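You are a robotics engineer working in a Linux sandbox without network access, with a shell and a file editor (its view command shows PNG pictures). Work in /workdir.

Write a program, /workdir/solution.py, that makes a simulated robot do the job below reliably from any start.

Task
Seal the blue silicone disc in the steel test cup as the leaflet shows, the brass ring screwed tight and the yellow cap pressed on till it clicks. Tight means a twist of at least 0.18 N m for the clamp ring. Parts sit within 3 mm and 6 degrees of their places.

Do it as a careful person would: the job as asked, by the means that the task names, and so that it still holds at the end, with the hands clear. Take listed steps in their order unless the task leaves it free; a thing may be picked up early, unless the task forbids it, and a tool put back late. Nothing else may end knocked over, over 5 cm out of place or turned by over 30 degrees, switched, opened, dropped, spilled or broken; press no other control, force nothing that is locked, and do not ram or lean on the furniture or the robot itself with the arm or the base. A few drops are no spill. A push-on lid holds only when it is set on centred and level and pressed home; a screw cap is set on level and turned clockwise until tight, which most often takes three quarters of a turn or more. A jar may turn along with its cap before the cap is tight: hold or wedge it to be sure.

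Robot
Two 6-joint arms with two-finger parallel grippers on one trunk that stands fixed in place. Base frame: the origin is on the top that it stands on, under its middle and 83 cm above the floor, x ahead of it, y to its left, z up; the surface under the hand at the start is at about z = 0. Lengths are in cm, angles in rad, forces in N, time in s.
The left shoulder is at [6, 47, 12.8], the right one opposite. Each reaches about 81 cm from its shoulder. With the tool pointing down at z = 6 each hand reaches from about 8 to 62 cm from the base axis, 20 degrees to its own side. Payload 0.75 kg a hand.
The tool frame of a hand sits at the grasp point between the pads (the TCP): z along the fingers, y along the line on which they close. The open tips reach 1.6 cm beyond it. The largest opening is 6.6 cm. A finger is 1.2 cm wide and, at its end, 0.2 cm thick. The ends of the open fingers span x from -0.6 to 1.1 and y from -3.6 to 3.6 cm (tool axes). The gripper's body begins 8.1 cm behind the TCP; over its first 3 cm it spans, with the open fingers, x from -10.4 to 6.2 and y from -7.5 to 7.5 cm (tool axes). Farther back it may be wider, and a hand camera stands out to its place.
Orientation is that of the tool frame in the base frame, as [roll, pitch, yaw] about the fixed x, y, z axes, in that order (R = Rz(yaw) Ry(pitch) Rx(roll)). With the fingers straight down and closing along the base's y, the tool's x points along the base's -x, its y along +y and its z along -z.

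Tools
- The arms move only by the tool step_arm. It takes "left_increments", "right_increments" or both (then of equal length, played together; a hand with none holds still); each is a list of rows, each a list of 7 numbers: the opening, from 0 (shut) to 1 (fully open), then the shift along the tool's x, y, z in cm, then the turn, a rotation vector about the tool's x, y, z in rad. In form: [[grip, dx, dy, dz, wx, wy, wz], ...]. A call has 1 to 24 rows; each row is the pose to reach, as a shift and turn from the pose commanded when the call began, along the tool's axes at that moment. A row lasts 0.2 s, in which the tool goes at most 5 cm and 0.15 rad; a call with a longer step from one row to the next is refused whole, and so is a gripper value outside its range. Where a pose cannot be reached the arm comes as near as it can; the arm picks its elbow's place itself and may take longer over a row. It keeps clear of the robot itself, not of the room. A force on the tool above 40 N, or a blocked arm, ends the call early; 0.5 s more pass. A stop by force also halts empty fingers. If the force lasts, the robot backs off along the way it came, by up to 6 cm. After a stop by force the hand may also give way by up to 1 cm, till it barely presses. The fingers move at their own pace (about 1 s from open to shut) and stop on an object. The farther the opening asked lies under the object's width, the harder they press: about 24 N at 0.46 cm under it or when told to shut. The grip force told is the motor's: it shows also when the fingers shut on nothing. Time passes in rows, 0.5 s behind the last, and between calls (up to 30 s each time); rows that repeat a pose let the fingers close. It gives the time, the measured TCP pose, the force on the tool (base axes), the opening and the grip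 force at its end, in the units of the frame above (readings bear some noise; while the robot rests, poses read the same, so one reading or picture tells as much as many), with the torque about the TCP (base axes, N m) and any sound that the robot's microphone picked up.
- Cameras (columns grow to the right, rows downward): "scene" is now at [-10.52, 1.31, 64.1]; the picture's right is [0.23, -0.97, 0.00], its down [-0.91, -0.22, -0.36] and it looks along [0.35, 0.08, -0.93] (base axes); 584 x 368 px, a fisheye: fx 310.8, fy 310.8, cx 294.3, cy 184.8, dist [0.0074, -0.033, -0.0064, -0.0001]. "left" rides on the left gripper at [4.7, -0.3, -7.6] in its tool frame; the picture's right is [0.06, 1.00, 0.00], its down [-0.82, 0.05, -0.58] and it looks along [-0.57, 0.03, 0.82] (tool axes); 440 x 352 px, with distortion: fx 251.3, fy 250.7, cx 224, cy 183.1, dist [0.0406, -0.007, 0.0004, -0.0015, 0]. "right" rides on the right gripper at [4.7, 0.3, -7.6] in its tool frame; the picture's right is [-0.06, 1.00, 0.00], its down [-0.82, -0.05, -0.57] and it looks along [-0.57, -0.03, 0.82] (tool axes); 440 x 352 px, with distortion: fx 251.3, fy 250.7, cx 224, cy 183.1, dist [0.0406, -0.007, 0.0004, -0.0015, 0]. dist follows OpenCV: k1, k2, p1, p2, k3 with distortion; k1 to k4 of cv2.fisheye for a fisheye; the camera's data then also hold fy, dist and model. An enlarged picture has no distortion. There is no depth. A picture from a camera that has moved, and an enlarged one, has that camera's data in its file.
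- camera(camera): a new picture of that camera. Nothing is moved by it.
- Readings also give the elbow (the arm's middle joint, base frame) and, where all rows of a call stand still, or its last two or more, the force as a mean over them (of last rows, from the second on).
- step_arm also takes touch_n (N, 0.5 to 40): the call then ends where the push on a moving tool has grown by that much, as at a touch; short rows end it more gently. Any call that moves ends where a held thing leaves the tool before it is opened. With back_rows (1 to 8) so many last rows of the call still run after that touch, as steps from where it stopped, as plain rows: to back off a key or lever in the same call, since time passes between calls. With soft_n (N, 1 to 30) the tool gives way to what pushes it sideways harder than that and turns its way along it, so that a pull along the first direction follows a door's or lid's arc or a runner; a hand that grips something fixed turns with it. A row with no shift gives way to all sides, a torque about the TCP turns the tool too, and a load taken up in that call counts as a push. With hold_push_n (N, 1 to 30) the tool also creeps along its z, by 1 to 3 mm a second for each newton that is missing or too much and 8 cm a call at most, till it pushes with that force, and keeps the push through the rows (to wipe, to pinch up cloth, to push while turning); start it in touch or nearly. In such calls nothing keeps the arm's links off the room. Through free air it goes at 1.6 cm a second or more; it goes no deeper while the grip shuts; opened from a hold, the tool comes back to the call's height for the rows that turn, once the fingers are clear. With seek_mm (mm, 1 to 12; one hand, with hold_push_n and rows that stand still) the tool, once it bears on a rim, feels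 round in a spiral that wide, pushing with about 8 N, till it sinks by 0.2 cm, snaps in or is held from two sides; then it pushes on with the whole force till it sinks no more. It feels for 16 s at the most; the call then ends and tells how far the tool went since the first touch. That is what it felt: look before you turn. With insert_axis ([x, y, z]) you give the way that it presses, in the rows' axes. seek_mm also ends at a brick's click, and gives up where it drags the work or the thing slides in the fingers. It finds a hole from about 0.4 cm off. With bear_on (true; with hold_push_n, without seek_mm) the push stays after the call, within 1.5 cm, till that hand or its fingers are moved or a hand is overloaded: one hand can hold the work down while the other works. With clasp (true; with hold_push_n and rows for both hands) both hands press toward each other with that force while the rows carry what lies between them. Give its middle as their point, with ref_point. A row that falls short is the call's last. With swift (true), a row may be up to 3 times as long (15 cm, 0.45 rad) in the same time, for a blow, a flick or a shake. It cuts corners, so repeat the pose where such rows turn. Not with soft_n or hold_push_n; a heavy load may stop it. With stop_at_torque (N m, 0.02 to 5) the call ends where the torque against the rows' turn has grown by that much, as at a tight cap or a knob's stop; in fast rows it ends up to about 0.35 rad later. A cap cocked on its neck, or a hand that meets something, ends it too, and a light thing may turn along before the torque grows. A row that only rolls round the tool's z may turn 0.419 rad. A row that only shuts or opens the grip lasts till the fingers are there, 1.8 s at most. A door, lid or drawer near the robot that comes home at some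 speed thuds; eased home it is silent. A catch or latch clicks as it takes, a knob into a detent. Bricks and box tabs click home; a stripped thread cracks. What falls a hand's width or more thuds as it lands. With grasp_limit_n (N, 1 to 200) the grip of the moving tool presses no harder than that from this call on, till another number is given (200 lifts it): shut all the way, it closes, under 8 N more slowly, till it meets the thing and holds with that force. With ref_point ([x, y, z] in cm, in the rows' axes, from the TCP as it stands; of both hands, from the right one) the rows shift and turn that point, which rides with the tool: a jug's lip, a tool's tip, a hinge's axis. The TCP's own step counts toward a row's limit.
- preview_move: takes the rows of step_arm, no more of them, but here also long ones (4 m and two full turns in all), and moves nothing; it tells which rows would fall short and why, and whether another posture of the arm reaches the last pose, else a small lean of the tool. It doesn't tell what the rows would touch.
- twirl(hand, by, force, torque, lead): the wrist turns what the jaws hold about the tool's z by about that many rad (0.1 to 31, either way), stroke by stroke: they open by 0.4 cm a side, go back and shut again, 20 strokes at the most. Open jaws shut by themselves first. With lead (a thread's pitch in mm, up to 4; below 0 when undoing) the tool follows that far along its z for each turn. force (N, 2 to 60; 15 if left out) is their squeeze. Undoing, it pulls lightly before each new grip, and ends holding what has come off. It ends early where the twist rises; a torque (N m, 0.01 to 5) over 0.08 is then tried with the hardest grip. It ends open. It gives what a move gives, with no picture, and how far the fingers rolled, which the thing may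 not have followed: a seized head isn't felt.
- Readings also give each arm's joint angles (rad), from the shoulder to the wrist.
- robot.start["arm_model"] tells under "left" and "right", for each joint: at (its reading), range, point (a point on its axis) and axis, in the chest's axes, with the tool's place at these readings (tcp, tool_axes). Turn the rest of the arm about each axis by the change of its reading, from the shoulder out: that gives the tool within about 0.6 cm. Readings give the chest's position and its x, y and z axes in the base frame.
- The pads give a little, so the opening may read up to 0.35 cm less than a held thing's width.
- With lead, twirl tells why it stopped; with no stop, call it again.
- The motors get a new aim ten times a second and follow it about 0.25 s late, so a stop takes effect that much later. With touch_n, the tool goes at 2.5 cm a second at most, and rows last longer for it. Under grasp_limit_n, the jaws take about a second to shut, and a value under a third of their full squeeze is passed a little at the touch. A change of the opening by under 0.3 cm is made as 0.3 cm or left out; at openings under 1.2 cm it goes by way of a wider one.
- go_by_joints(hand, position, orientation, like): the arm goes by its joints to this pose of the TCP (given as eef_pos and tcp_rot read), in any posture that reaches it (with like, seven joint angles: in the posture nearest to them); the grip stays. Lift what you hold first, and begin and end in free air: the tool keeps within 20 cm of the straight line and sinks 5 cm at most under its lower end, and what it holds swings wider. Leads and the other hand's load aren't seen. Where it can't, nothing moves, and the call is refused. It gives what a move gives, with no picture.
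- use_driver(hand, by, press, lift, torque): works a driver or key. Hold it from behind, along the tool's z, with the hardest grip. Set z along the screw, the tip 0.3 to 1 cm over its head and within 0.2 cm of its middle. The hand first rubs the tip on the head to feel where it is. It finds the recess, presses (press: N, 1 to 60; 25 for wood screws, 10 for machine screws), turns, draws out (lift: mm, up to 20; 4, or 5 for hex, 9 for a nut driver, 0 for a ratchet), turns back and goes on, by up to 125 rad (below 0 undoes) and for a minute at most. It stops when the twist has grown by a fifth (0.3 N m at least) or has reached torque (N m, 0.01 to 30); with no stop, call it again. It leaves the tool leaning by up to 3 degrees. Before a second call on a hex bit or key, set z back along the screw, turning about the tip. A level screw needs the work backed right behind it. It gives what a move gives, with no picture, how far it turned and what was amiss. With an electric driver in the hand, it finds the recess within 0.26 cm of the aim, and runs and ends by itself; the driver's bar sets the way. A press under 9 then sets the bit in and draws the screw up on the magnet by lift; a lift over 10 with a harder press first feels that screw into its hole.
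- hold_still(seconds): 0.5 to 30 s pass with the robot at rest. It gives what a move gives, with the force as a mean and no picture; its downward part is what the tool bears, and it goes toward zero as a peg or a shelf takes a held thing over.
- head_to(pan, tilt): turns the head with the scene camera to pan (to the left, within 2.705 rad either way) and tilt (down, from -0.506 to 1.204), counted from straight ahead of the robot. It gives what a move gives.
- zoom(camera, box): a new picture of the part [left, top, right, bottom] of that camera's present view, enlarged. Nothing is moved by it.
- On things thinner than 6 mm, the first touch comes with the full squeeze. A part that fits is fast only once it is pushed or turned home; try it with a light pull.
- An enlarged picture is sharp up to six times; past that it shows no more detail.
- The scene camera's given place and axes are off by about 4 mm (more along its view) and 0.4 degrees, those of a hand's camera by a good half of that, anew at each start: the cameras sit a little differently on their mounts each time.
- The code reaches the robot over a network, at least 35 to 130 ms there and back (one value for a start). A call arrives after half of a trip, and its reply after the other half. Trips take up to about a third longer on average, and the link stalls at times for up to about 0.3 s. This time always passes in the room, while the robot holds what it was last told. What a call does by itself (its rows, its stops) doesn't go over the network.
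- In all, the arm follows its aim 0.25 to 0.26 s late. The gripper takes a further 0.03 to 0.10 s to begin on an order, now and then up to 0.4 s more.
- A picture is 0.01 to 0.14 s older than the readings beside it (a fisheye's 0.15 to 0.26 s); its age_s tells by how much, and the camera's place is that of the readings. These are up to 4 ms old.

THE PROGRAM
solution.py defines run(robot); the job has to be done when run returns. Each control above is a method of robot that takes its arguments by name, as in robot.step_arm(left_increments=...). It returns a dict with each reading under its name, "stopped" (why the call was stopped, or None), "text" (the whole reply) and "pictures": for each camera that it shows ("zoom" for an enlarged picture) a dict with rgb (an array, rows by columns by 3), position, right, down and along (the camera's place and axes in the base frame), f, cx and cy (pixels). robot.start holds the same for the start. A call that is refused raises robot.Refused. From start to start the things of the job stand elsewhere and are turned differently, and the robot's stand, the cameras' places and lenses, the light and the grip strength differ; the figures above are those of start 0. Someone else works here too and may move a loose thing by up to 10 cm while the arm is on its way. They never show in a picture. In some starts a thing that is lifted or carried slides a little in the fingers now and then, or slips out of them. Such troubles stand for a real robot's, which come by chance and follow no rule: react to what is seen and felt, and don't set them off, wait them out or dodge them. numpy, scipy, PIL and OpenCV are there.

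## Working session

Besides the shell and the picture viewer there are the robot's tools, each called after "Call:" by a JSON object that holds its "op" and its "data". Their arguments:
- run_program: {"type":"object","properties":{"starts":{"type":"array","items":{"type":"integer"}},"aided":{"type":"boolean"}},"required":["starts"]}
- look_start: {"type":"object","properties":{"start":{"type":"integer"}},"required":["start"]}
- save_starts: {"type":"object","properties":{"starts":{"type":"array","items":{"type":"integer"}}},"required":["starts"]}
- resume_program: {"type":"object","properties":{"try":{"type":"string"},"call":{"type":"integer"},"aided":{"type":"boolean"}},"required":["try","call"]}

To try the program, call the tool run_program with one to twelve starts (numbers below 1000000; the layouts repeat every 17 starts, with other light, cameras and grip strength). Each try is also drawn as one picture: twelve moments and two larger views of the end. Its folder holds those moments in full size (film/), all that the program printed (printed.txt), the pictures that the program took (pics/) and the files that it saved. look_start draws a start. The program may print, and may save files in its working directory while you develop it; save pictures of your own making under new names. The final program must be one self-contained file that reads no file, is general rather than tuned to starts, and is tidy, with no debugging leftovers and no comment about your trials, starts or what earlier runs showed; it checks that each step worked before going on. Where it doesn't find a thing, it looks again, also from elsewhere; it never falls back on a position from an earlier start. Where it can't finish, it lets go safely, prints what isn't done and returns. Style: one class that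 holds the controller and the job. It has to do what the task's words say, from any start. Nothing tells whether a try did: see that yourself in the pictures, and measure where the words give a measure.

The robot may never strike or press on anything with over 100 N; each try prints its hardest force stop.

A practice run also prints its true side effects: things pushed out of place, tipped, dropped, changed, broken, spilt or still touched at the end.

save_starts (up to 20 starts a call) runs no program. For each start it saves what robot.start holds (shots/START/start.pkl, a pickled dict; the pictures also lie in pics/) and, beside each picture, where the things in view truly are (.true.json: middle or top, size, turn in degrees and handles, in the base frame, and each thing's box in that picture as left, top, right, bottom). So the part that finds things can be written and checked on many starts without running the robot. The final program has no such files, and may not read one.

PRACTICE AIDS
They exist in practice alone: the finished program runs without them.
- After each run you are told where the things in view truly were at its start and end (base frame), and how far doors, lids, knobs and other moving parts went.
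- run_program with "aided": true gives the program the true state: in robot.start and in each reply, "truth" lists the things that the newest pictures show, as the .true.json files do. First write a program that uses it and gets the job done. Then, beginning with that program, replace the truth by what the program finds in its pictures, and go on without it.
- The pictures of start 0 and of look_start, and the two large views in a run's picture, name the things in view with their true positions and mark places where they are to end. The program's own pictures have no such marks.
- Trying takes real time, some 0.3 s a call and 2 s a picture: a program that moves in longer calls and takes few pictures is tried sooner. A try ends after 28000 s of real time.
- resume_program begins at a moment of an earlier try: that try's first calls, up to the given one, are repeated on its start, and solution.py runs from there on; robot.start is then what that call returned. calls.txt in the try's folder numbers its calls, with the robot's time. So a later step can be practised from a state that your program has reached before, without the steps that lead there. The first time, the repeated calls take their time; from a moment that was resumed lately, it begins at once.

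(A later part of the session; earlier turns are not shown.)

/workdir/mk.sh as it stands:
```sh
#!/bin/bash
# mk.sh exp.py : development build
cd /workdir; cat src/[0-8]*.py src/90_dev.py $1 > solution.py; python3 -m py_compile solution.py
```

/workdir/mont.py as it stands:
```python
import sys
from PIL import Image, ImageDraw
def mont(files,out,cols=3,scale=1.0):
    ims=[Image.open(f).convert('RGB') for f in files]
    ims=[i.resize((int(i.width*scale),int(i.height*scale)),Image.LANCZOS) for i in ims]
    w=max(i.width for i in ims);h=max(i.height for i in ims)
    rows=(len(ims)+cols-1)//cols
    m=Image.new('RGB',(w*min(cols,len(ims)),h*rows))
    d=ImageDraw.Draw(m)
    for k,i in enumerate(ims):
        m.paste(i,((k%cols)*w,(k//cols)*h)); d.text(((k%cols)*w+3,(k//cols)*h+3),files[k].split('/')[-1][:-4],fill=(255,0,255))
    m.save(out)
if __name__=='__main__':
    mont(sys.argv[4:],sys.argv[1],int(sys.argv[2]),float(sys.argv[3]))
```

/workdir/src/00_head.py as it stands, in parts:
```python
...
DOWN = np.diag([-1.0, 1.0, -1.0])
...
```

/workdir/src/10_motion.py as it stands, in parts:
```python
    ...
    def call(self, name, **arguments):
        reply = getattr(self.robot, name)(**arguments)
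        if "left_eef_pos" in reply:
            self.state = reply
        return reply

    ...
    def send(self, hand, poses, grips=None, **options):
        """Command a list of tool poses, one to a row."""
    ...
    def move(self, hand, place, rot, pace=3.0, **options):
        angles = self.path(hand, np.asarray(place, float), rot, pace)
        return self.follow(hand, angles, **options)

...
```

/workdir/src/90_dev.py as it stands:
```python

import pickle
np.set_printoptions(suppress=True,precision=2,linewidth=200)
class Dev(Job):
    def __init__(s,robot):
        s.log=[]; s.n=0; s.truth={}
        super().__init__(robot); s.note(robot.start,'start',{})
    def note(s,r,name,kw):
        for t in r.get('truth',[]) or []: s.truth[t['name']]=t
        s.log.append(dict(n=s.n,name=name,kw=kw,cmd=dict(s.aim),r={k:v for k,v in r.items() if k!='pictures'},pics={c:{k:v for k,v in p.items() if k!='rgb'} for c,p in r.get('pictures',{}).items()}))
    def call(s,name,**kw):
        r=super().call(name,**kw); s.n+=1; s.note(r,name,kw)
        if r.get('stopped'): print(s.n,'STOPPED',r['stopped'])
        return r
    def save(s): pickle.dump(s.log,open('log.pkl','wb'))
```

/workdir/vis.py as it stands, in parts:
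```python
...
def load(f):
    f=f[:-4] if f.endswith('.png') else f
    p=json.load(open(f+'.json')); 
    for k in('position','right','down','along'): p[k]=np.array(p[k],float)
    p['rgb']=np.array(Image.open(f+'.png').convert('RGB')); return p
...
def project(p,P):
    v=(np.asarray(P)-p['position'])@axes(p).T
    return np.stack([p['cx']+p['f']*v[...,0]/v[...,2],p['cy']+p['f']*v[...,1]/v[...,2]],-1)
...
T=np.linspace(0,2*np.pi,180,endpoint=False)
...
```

Call:
{"op": "run_program", "data": {"starts": [12], "aided": true}}

```text
start 12: the program ran to its end; ended at 90 s after 53 calls; force stops 0; side effects: none; picture: runs/011_start12/film.png
truly, at the start (base frame, cm): test cup middle [26.6, -2.7, 2.2], turned -9.0 degrees; desiccant capsule middle [30.9, 19.7, 1.8], turned -89.0 degrees; flat gasket middle [23.4, 19.7, 1.7], turned -89.0 degrees; silicone disc middle [23.4, 11.7, 1.7], turned -89.0 degrees; flat gasket middle [30.9, 11.7, 1.7], turned -89.0 degrees; slip ring middle [18.1, -16.6, 2.0], turned -106.0 degrees; clamp ring middle [27.9, -27.3, 1.8], turned -119.0 degrees; dust cap middle [18.7, -3.8, 0.6], turned -39.0 degrees; parts board middle [26.4, 15.7, 0.9], turned -89.0 degrees; parts board middle [19.9, -21.3, 0.9], turned -106.0 degrees; table sign middle [54.0, 28.0, 5.5], turned -174.0 degrees; sealed pad case middle [32.2, -42.5, 1.6], turned -86.0 degrees; sealed button tin middle [23.5, -42.5, 1.7], turned -97.0 degrees; parts board middle [27.0, -42.5, 0.4], turned -90.0 degrees; leaflet middle [70.4, -1.5, 13.3], turned -92.0 degrees
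truly, at the end (base frame, cm): test cup middle [26.6, -2.7, 2.2], turned -9.0 degrees; desiccant capsule middle [30.9, 19.7, 1.8], turned -89.0 degrees; flat gasket middle [23.4, 19.7, 1.7], turned -89.0 degrees; silicone disc middle [23.4, 11.7, 1.7], turned -89.0 degrees; flat gasket middle [30.9, 11.7, 1.7], turned -89.0 degrees; slip ring middle [18.1, -16.6, 2.0], turned -106.0 degrees; clamp ring middle [27.9, -27.3, 1.8], turned -119.0 degrees; dust cap middle [18.7, -3.8, 0.6], turned -39.0 degrees; parts board middle [19.9, -21.3, 0.9], turned -106.0 degrees; parts board middle [26.4, 15.7, 0.9], turned -89.0 degrees; sixth island drawer middle [8.2, -16.0, -17.1], slid to 0.0 (shut 0.0, open 36.0); rubber strip middle [35.0, 60.0, 1.9], turned 180.0 degrees; parts board middle [35.0, 60.5, 0.8], turned 180.0 degrees; table sign middle [54.0, 28.0, 5.5], turned -174.0 degrees; sealed button tin middle [23.5, -42.5, 1.7], turned -97.0 degrees; parts board middle [27.0, -42.5, 0.4], turned -90.0 degrees
truly, parts that move: sixth island drawer slides from 0 (shut) to 360 (open) mm: 0 at the start, 0 to 0 on the way, 0 at the end
7 desiccant capsule 6 [30.64 19.66 10.25]
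9 desiccant capsule 2 [30.88 19.56  6.32]
13 flat gasket 6 [23.3  19.93  9.45]
15 flat gasket 2 [23.5  19.58  5.46]
19 silicone disc 6 [23.34 11.58  9.42]
21 silicone disc 2 [23.31 11.53  5.52]
25 flat gasket 6 [30.9  11.7   9.25]
27 flat gasket 2 [30.97 11.6   5.47]
32 test cup 6 [26.64 -2.57 11.58]
34 test cup 2 [26.48 -2.82  7.95]
38 slip ring 6 [ 17.88 -16.7    9.47]
40 slip ring 2 [ 18.24 -16.54   5.89]
44 clamp ring 6 [ 27.7  -27.39  11.13]
46 clamp ring 2 [ 27.95 -27.2    7.32]
50 dust cap 6 [18.73 -3.9   8.72]
52 dust cap 2 [18.52 -3.95  4.91]
```

```bash
cd /workdir && ls runs/011_start12/pics/*.png && python mont.py pics/a.png 4 1 $(ls runs/011_start12/pics/*zoom.png)
```

```text
runs/011_start12/pics/000_left.png
runs/011_start12/pics/000_right.png
runs/011_start12/pics/000_scene.png
runs/011_start12/pics/005_scene.png
runs/011_start12/pics/009_zoom.png
runs/011_start12/pics/011_zoom.png
runs/011_start12/pics/016_zoom.png
runs/011_start12/pics/018_zoom.png
runs/011_start12/pics/023_zoom.png
runs/011_start12/pics/026_zoom.png
runs/011_start12/pics/031_zoom.png
runs/011_start12/pics/033_zoom.png
runs/011_start12/pics/040_zoom.png
runs/011_start12/pics/042_zoom.png
runs/011_start12/pics/048_zoom.png
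runs/011_start12/pics/050_zoom.png
runs/011_start12/pics/055_zoom.png
runs/011_start12/pics/057_zoom.png
runs/011_start12/pics/063_zoom.png
runs/011_start12/pics/065_zoom.png
```

View /workdir/pics/a.png

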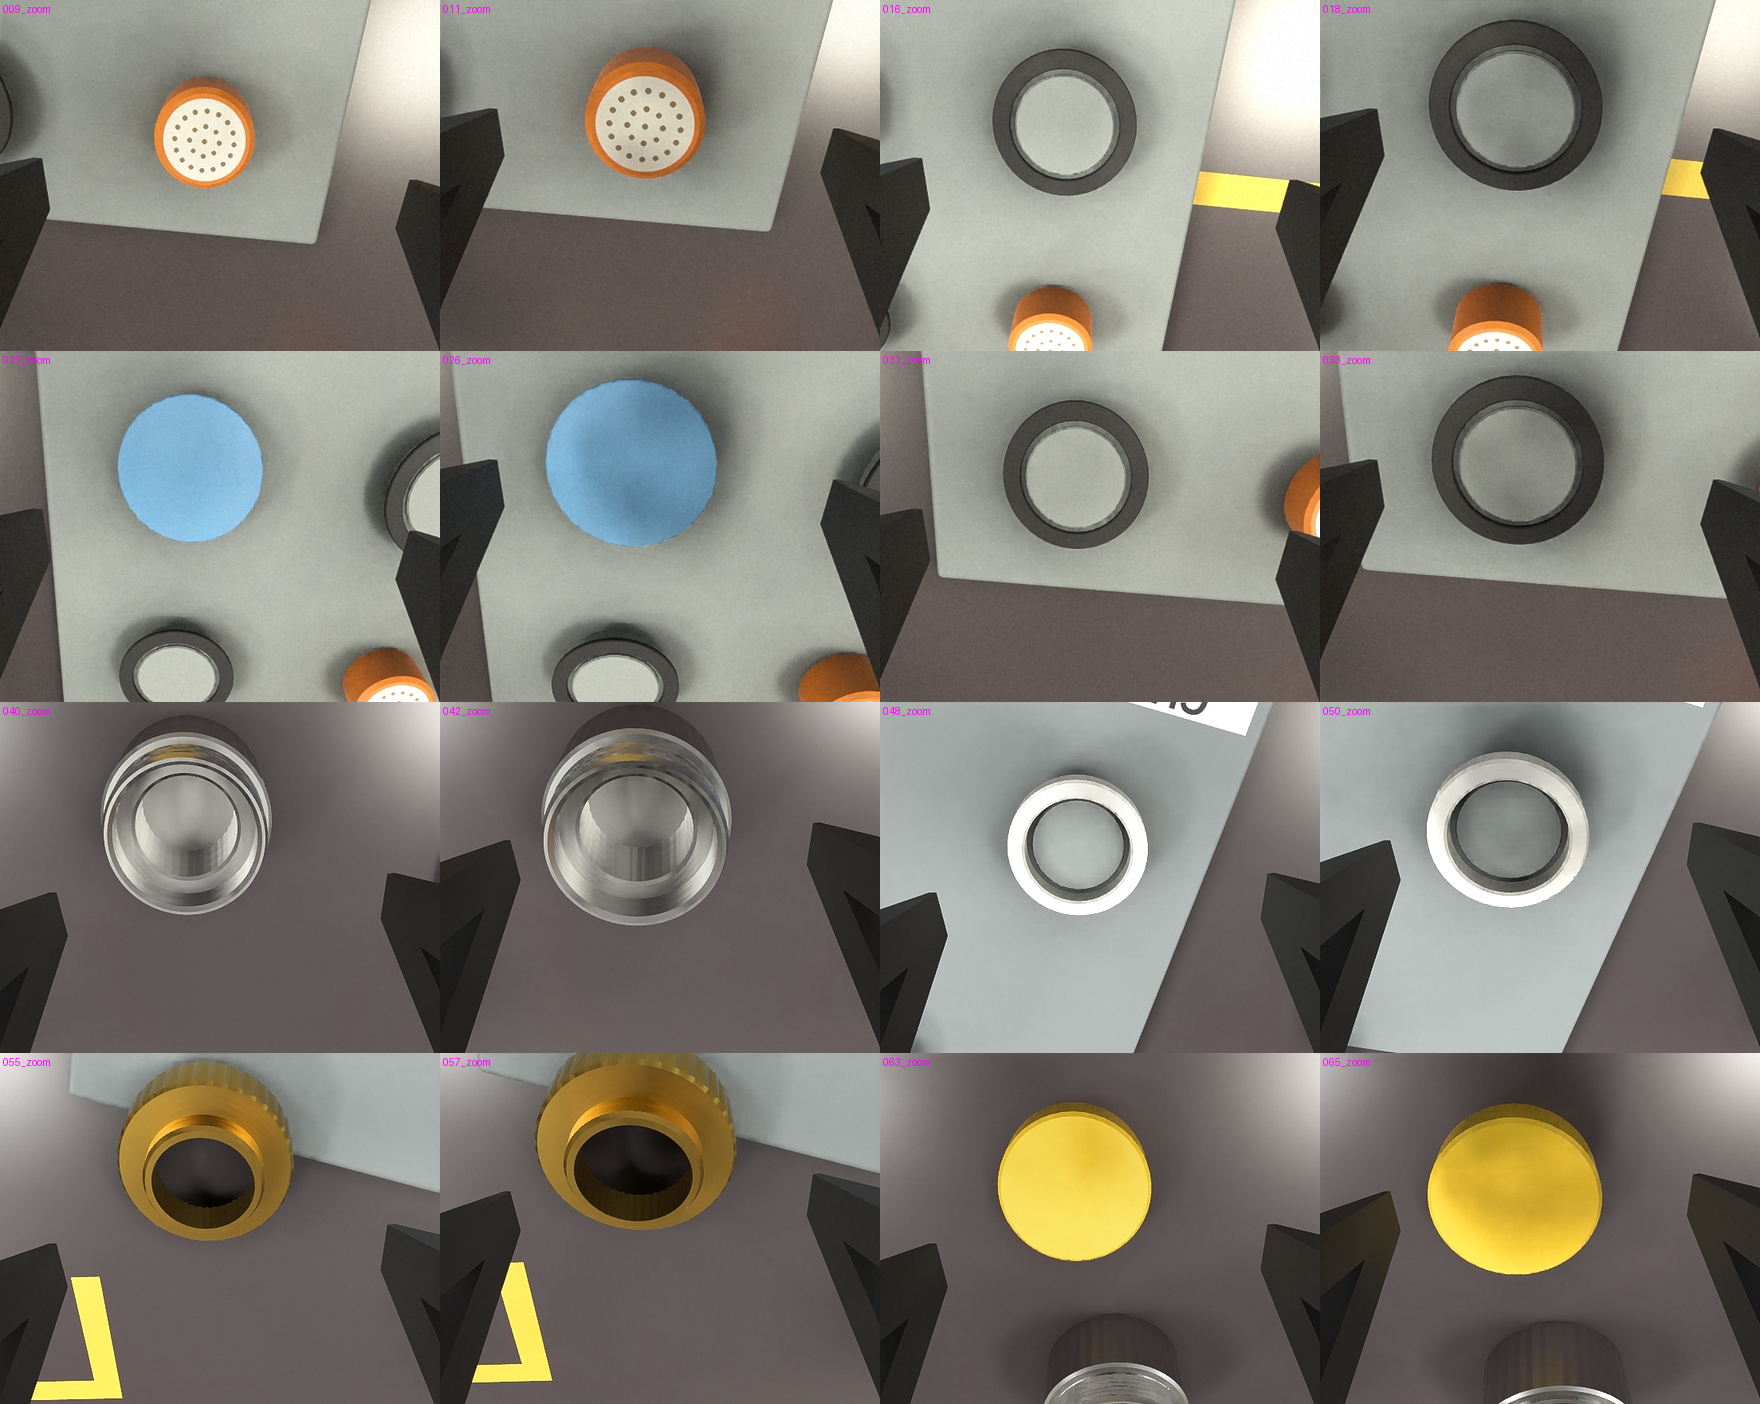

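```bash
cd /workdir && python - <<'EOF'
from PIL import Image
P='runs/011_start12/pics/'
ims=[Image.open(P+n+'_zoom.png').crop((90,0,310,220)).resize((660,660),Image.BICUBIC) for n in('011','018','026','050','057','065')]
m=Image.new('RGB',(1980,1320))
for k,i in enumerate(ims): m.paste(i,(k%3*660,k//3*660))
m.save('pics/a.png')
EOF
cat runs/011_start12/pics/011_zoom.json; cat runs/011_start12/pics/000_left.json
```

```text
{"position": [26.25, 19.26, 13.89], "right": [-0.0584, 0.9983, -0.0012], "down": [0.8172, 0.0485, 0.5742], "along": [0.5734, 0.0325, -0.8186], "f": 461.1, "cx": 219.4, "cy": 224.3, "age_s": 0.05}{"position": [28.31, 12.55, 31.81], "right": [-0.0543, 0.9984, 0.0185], "down": [0.8259, 0.0344, 0.5629], "along": [0.5613, 0.0458, -0.8263], "f": 251.3, "cx": 224.0, "cy": 183.1, "fy": 250.7, "dist": [0.0406, -0.007, 0.0004, -0.0015, 0], "model": "radial", "age_s": 0.048}
```

View /workdir/pics/a.png

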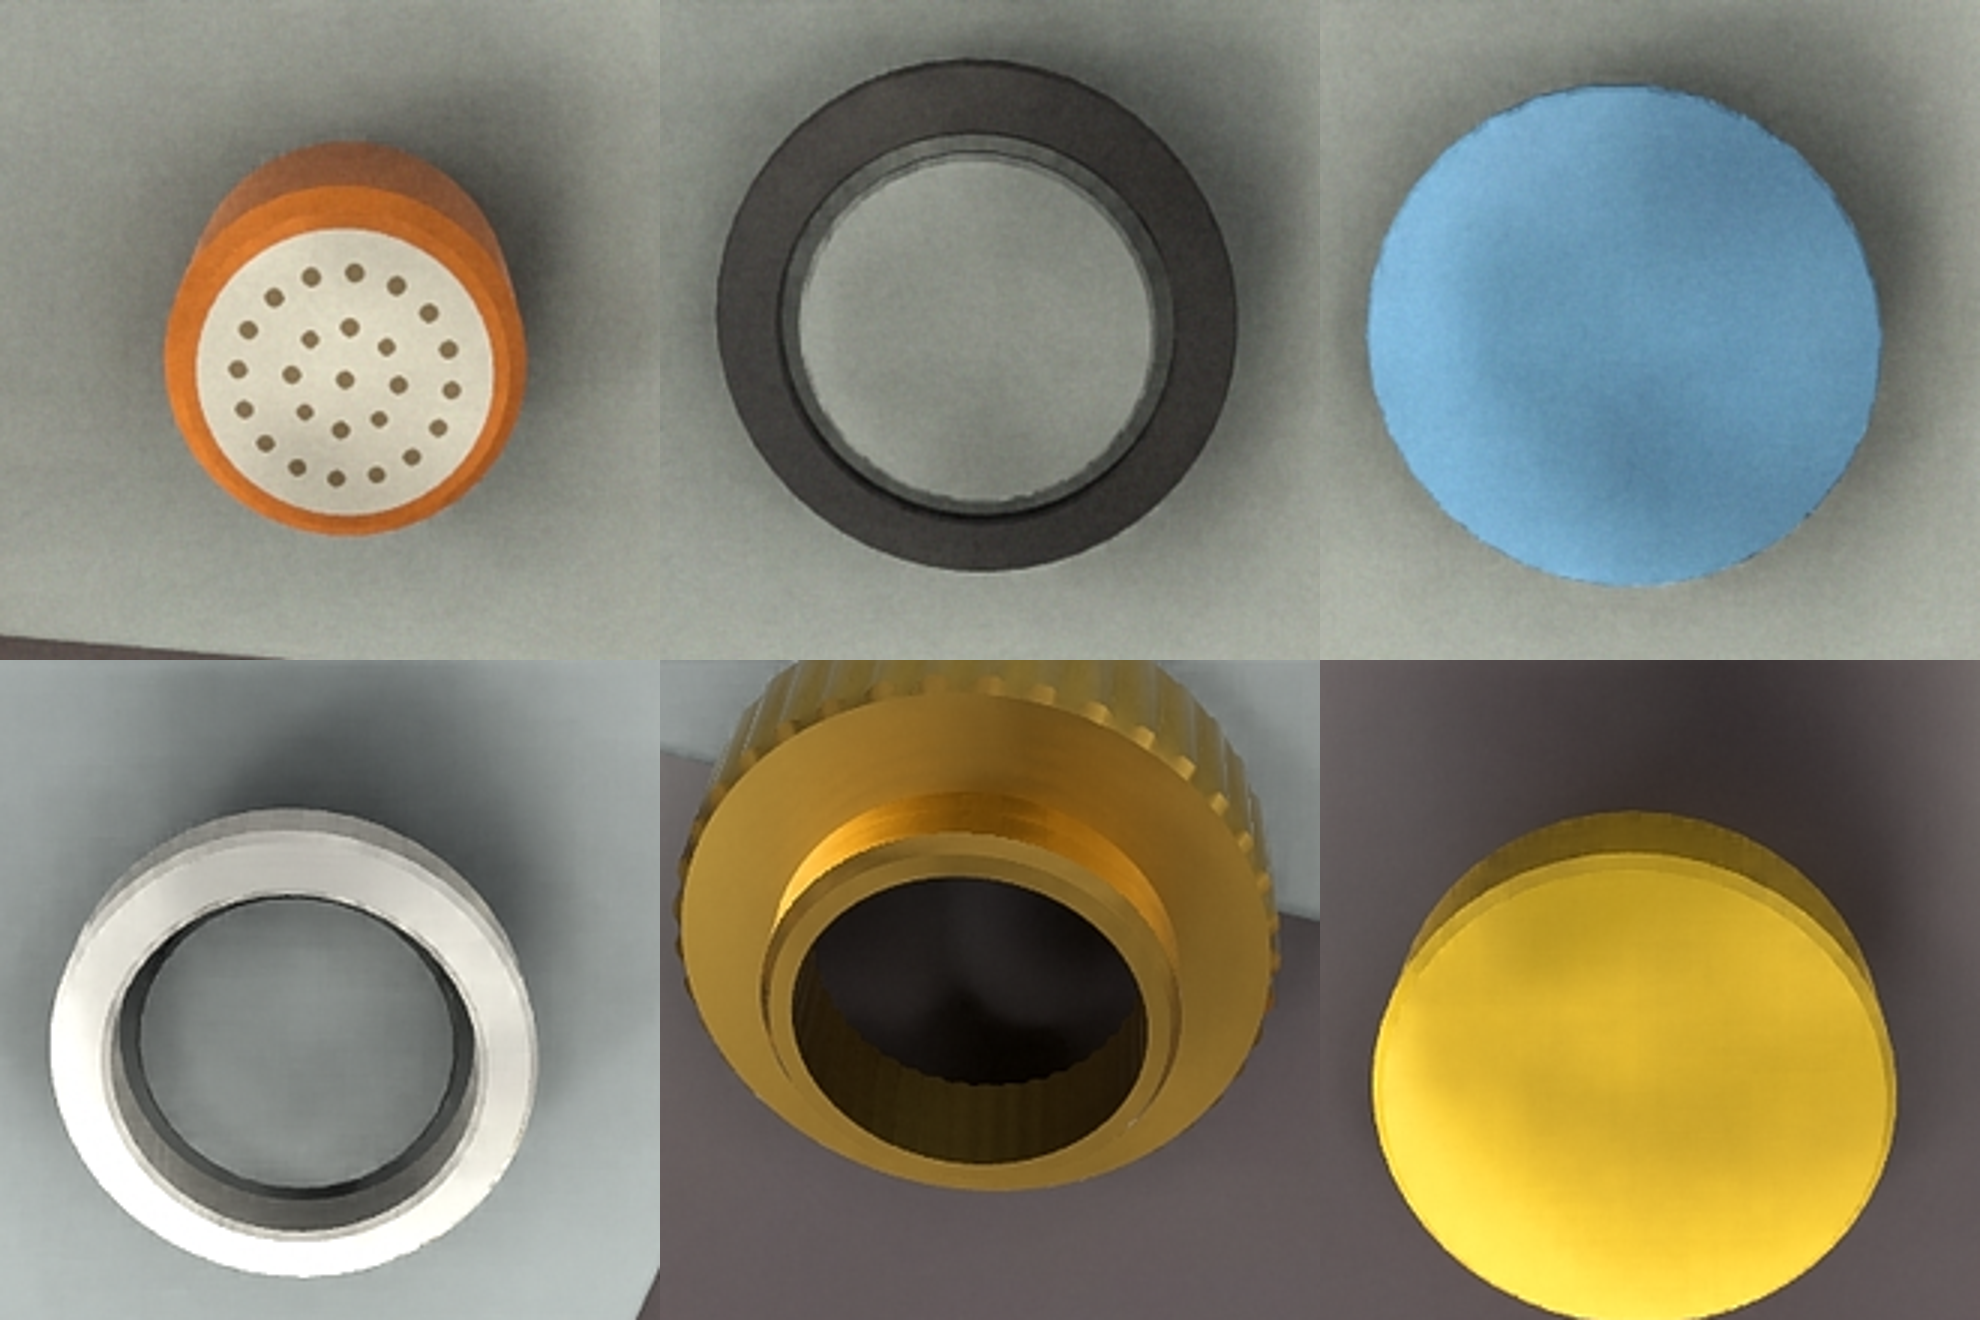

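```bash
cd /workdir && cat > s2.py <<'EOF'
def run(robot):
    j=Dev(robot)
    j.call('head_to',pan=0,tilt=1.2)
    j.move('right',[22,-36,25],DOWN); j.move('left',[22,34,25],DOWN)
    r=j.call('camera',camera='scene')
    b=[t for t in r['truth'] if t['name']=='parts board' and -30<t['centre'][1]<-10][0]
    for h in ('right',):
        j.move(h,[b['centre'][0],b['centre'][1]-1,6],DOWN)
        for g in (1,0.8,0.6,0.4,0.2,0):
            j.send(h,[j.aim[h]]*5,[g]*5)
            j.call('zoom',camera=h,box=[104,90,344,282])
            print(g,j.state[h+'_opening'],j.state[h+'_finger_force'])
            if g in(0.2,): j.call('zoom',camera=h,box=[184,130,264,194])
    j.save()
EOF
./mk.sh s2.py
```

```text
(no output)
```

Call:
{"op": "run_program", "data": {"starts": [13], "aided": true}}

```text
start 13: the program ran to its end; ended at 26 s after 18 calls; force stops 0; side effects: none; picture: runs/012_start13/film.png
truly, at the start (base frame, cm): test cup middle [20.8, 0.0, 2.2], turned 59.0 degrees; desiccant capsule middle [31.0, 20.4, 1.8], turned -94.0 degrees; flat gasket middle [23.5, 21.0, 1.7], turned -94.0 degrees; silicone disc middle [23.0, 13.0, 1.7], turned -94.0 degrees; flat gasket middle [30.4, 12.4, 1.7], turned -94.0 degrees; slip ring middle [23.5, -14.0, 2.0], turned -95.0 degrees; clamp ring middle [28.9, -32.0, 1.2], turned -61.0 degrees; dust cap middle [9.1, -29.7, 0.6], turned -138.0 degrees; parts board middle [26.1, -18.3, 0.9], turned -95.0 degrees; parts board middle [26.2, 16.7, 0.9], turned -94.0 degrees; table sign middle [54.0, 28.0, 5.5], turned -174.0 degrees; sealed pad case middle [32.2, -42.5, 1.6], turned -86.0 degrees; sealed button tin middle [23.5, -42.5, 1.7], turned -97.0 degrees; parts board middle [27.0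, -42.5, 0.4], turned -90.0 degrees; leaflet middle [70.4, -8.0, 13.3], turned -103.0 degrees
truly, at the end (base frame, cm): test cup middle [20.8, 0.0, 2.2], turned 59.0 degrees; desiccant capsule middle [31.0, 20.4, 1.8], turned -94.0 degrees; flat gasket middle [23.5, 21.0, 1.7], turned -94.0 degrees; silicone disc middle [23.0, 13.0, 1.7], turned -94.0 degrees; flat gasket middle [30.4, 12.4, 1.7], turned -94.0 degrees; slip ring middle [23.5, -14.0, 2.0], turned -95.0 degrees; clamp ring middle [28.9, -32.0, 1.2], turned -61.0 degrees; dust cap middle [9.1, -29.7, 0.6], turned -138.0 degrees; parts board middle [26.1, -18.3, 0.9], turned -95.0 degrees; sealed button tin middle [23.5, -42.5, 1.7], turned -97.0 degrees; parts board middle [27.0, -42.5, 0.4], turned -90.0 degrees; sealed pad case middle [32.2, -42.5, 1.6], turned -86.0 degrees; sixth island drawer middle [8.2, -16.0, -17.1], slid to 0.0 (shut 0.0, open 36.0); parts board middle [26.2, 16.7, 0.9], turned -94.0 degrees; rubber strip middle [35.0, 60.0, 1.9], turned 180.0 degrees; parts board middle [35.0, 60.5, 0.8], turned 180.0 degrees
truly, parts that move: sixth island drawer slides from 0 (shut) to 360 (open) mm: 0 at the start, 0 to 0 on the way, 0 at the end
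1 6.6 0.1
0.8 5.3 0.0
0.6 4.0 0.0
0.4 2.6 0.1
0.2 1.3 0.2
0 0.0 25.9
```

```bash
cd /workdir && ls runs/012*/pics/*.png && python mont.py pics/a.png 3 1.5 $(ls runs/012*/pics/*zoom.png)
```

```text
runs/012_start13/pics/000_left.png
runs/012_start13/pics/000_right.png
runs/012_start13/pics/000_scene.png
runs/012_start13/pics/005_scene.png
runs/012_start13/pics/009_zoom.png
runs/012_start13/pics/011_zoom.png
runs/012_start13/pics/013_zoom.png
runs/012_start13/pics/016_zoom.png
runs/012_start13/pics/018_zoom.png
runs/012_start13/pics/019_zoom.png
runs/012_start13/pics/021_zoom.png
```

View /workdir/pics/a.png

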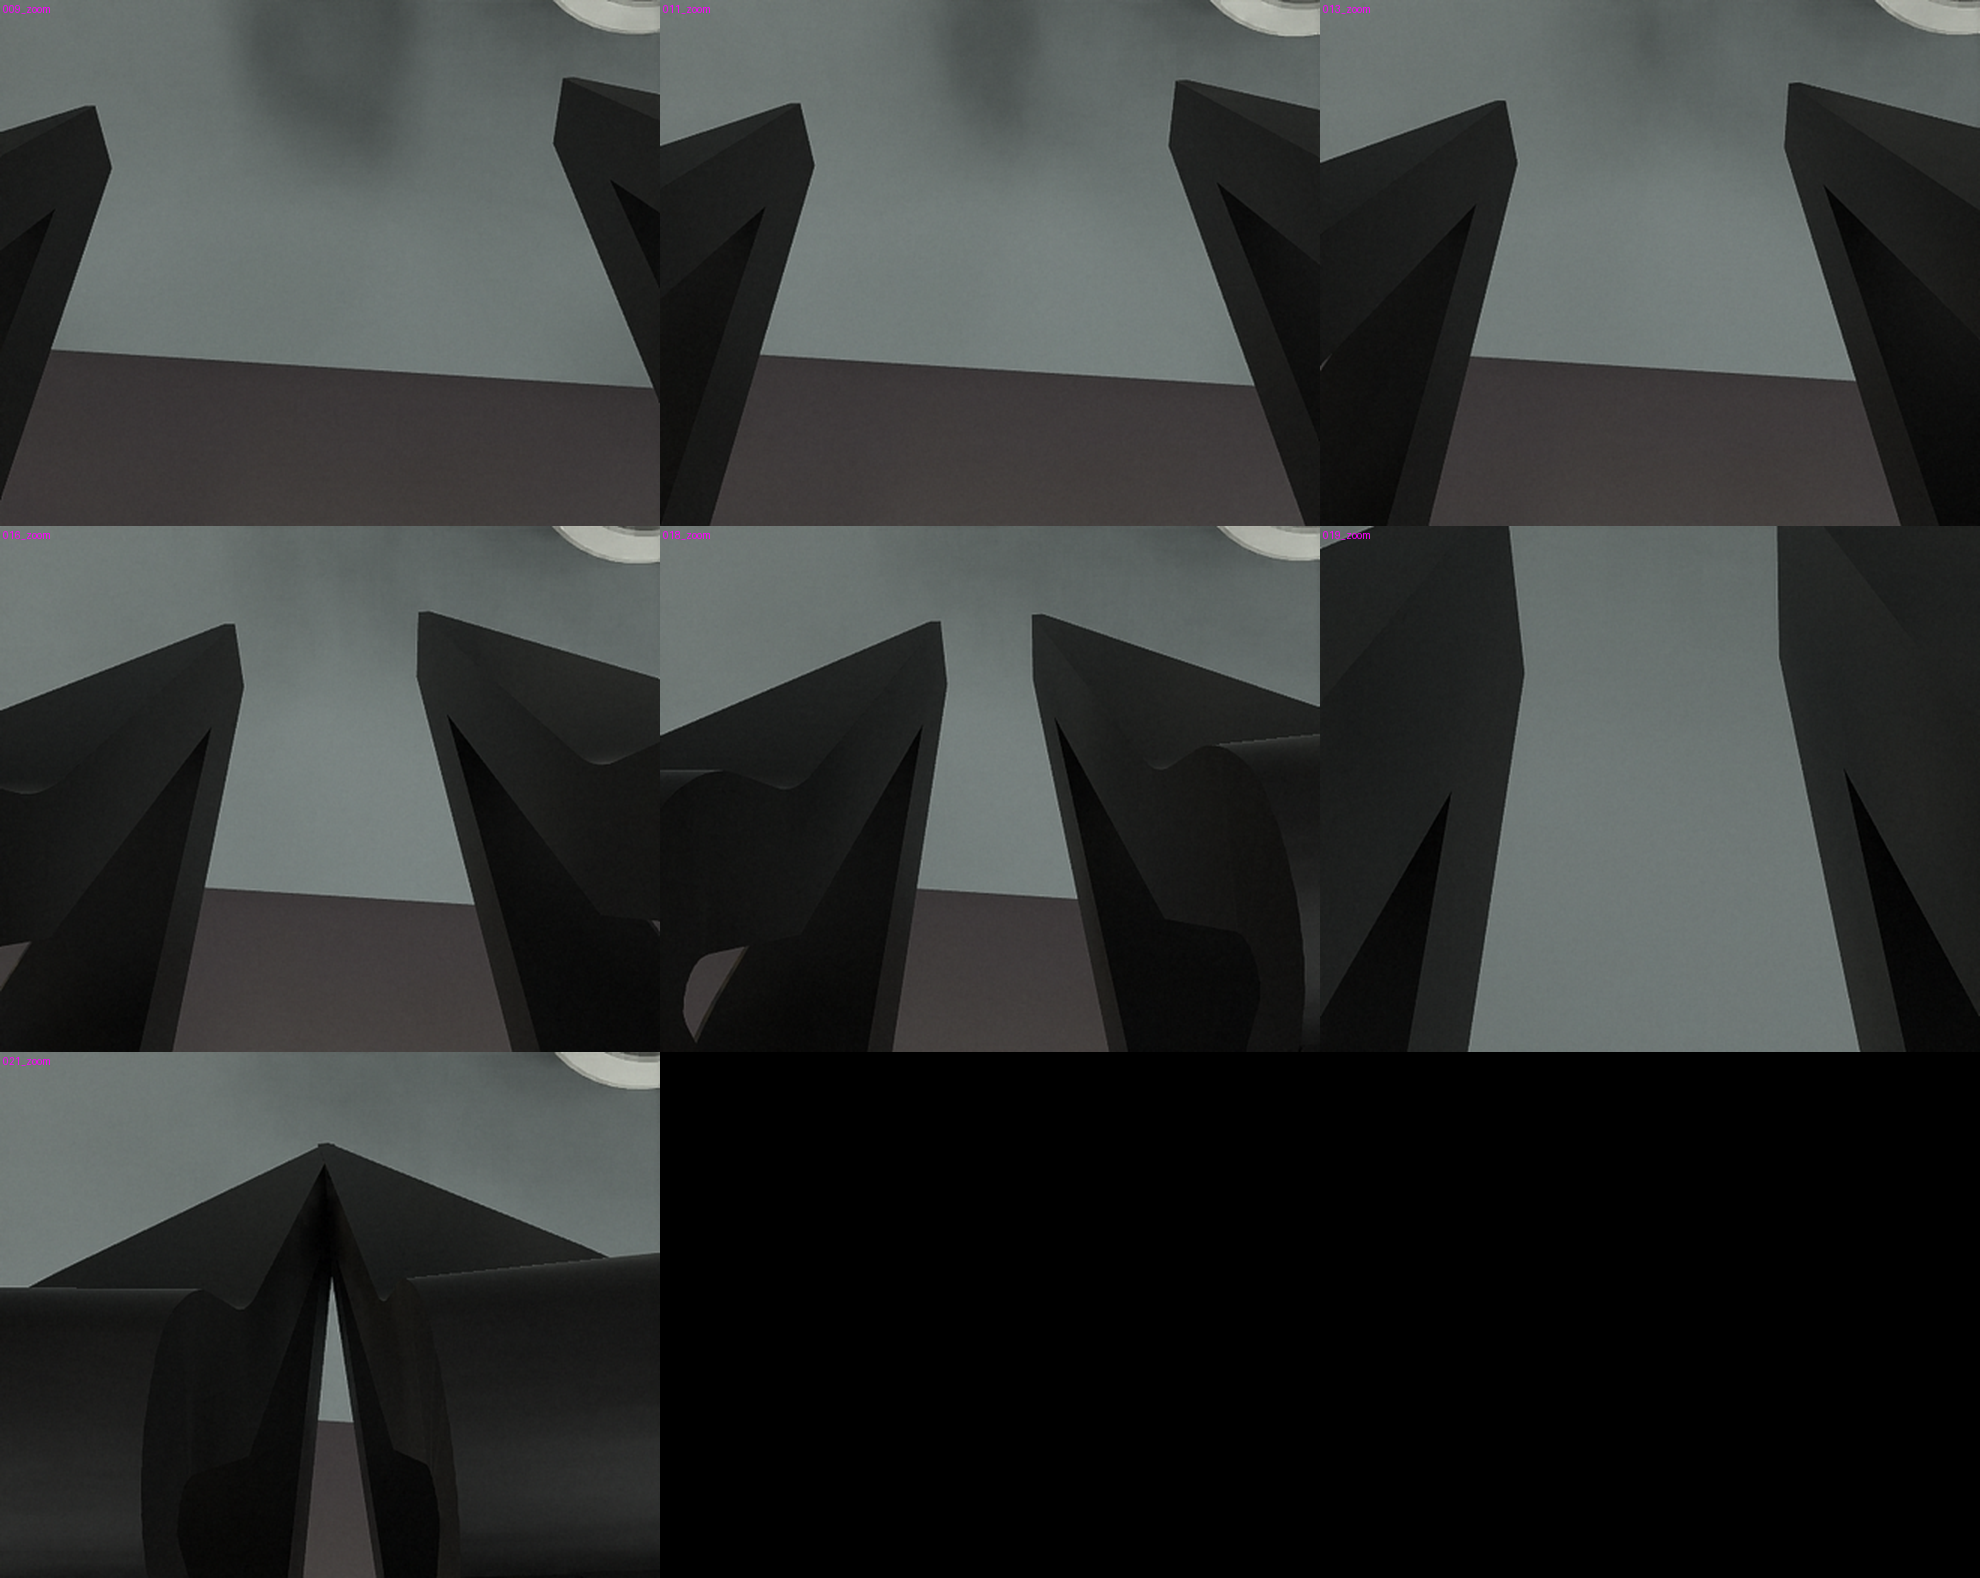

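```bash
cd /workdir && cat > f1.py <<'EOF'
from vis import *
import pickle
log=pickle.load(open('runs/012_start13/log.pkl','rb'))
z=[l for l in log if l['name']=='zoom']
st=[l for l in log if 'right_eef_pos' in l['r']]
print(z[0]['r'].keys())
names=['009','011','013','016','018']; gs=[1,.8,.6,.4,.2]
ps=[]
for n,l in zip(names,z):
    p=load(f'runs/012_start13/pics/{n}_zoom')
    s=[q for q in st if q['n']<=l['n']][-1]['r']
    R=Rot.from_euler('xyz',s['right_tcp_rot']).as_matrix(); P=np.array(s['right_eef_pos'])
    p['position']=R.T@(p['position']-P)
    for k in('right','down','along'): p[k]=R.T@p[k]
    print(p['position'],p['right'],p['along'],p['f'],p['cx'],p['cy']); ps.append(p)
# rough corners (picture 0, in 1.5x px)
def poly(x,g,s):
    P=x.reshape(-1,3).copy(); P[:,1]=s*(P[:,1]+3.3*g); return P
# outer back, outer tip, inner tip near, inner tip far, far back
obs={(0,-1):[(85,107),(95,106),(111,168)],(0,1):[(575,77),(563,78),(554,144)],(4,-1):[(931-660,622-526),(941-660,622-526),(947-660,685-526)],(4,1):[(1042-660,615-526),(1032-660,615-526),(1033-660,680-526)]}
f=lambda x:np.concatenate([(project(ps[i],poly(x,gs[i],s))-(np.array(o)+.5)/1.5+.5).ravel() for (i,s),o in obs.items()])
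r=least_squares(f,np.array([.6,.2,1.6,.6,0,1.6,-.6,0,1.6])); print(r.x.reshape(-1,3),r.fun)
def f2(y):
    out=[]
    for (i,s),o in obs.items():
        out.append((project(ps[i],poly(y[:9],gs[i],s)@Rot.from_rotvec([y[10],0,y[11]]).as_matrix().T+[0,y[9],0])-(np.array(o)+.5)/1.5+.5).ravel())
    return np.concatenate(out+[y[10:]*20])
r=least_squares(f2,np.r_[r.x,0,0,0]); print(r.x[:9].reshape(-1,3),r.x[9:],r.fun)
EOF
python f1.py
```

```text
dict_keys(['stopped', 'text', '1.83 times; it has an f, cx and cy of its own', 'truth'])
[ 4.793  0.337 -7.622] [-0.059  0.998  0.002] [-0.575 -0.036  0.817] 460.7 219.4 170.2
[ 4.788  0.347 -7.622] [-0.06   0.998  0.002] [-0.575 -0.036  0.817] 460.7 219.4 170.2
[ 4.787  0.344 -7.632] [-0.059  0.998  0.001] [-0.574 -0.035  0.818] 460.7 219.4 170.2
[ 4.798  0.347 -7.622] [-0.059  0.998  0.002] [-0.576 -0.036  0.817] 460.7 219.4 170.2
[ 4.787  0.326 -7.632] [-0.059  0.998  0.001] [-0.575 -0.035  0.818] 460.7 219.4 170.2
[[ 1.079  0.138  1.636]
 [ 1.063 -0.001  1.678]
 [ 0.076 -0.005  1.64 ]] [-2.455 -0.691 -1.941 -0.438 -1.697 -0.052 -3.634  1.259 -3.032  0.987 -2.652  0.596 -3.414 -0.25  -3.323 -0.641 -2.699 -0.199 -1.915  0.197 -1.939  0.557 -1.578  0.055]
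[[ 1.114  0.116  1.547]
 [ 1.097 -0.021  1.591]
 [ 0.121 -0.026  1.551]] [ 0.063  0.002 -0.004] [-0.455 -0.108  0.059  0.114  0.331  0.454 -0.532  0.443  0.045  0.201  0.437 -0.149 -0.231 -0.247 -0.17  -0.666  0.464 -0.234 -0.08  -0.029 -0.091  0.356  0.308 -0.144  0.038
 -0.071]
```

```bash
cd /workdir && cat >> f1.py <<'EOF'
print('----')
ps.append(dict(load('runs/012_start13/pics/019_zoom'),**{k:ps[4][k] for k in('position','right','down','along')})); gs.append(.2)
imgs=[cv2.GaussianBlur(p['rgb'].astype('f').mean(2),(0,0),.7) for p in ps]
def model(y):
    # outer back (z fixed), outer tip, near tip, far tip, far back(z fixed)
    return np.array([[y[0],y[1],0.],y[2:5],y[5:8],y[8:11],[y[11],y[12],-0.5]])
def pts(y,i,s,k,t):
    P=poly(model(y).ravel(),gs[i],s)@Rot.from_rotvec([y[14],0,y[15]]).as_matrix().T+[0,y[13],0]
    return project(ps[i],P[k]+t[:,None]*(P[k+1]-P[k]))
y=np.r_[1.1,1.0,r.x[:9],-0.9,0.1,r.x[9:]]
for w in (14,8,4,2,2):
    D=[]
    for i in range(6):
        for s in(-1,1):
            for k,n in enumerate((20,3,16,30)):
                t=np.linspace(.12,.88,n) if k!=1 else np.array([.4,.5,.6])
                a=pts(y,i,s,k,t); d=pts(y,i,s,k,t+.01)-a; d/=np.linalg.norm(d,axis=1)[:,None]; nn=np.stack([d[:,1],-d[:,0]],1)*-s
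                ss=np.arange(-w,w+.01,.5); S=a[:,None]+ss[None,:,None]*nn[:,None]
                pr=cv2.remap(imgs[i],S[...,0].astype('f'),S[...,1].astype('f'),cv2.INTER_CUBIC,borderMode=cv2.BORDER_REPLICATE)
                g=abs(pr[:,2:]-pr[:,:-2]); m=g[:,1:-1].argmax(1)+1; J=np.arange(len(t)); g0,g1,g2=g[J,m-1],g[J,m],g[J,m+1]
                ok=(g1>8)&(g1>=g0)&(g1>=g2)&(a>5).all(1)&(a<[435,346]).all(1)
                off=ss[1:-1][m]+.25*(g0-g2)/(g0-2*g1+g2-1e-9)
                if ok.any(): D.append((i,s,k,t[ok],(a+off[:,None]*nn)[ok],nn[ok]))
    y0=y.copy()
    F=lambda y:np.concatenate([((pts(y,i,s,k,t)-e)*nn).sum(1) for i,s,k,t,e,nn in D]+[(y-y0)*.3,[(y[3]*0+y[2]-y[5])*50,(y[4]-y[7])*50]])
    q=least_squares(F,y,loss='cauchy',f_scale=w/5); y=q.x; print(w,np.median(abs(q.fun)),len(q.fun))
print(model(y),y[13:])
EOF
python f1.py | sed -n '/----/,$p'
```

```text
----
14 0.24954442762606693 770
8 0.24221364362381306 783
4 0.24660360407892876 788
2 0.22784598165004988 740
2 0.2169251111090597 739
[[ 1.411  0.857  0.   ]
 [ 1.108  0.138  1.596]
 [ 1.108 -0.023  1.595]
 [ 0.122 -0.029  1.567]
 [-0.631  0.181 -0.5  ]] [ 0.047 -0.001 -0.004]
```

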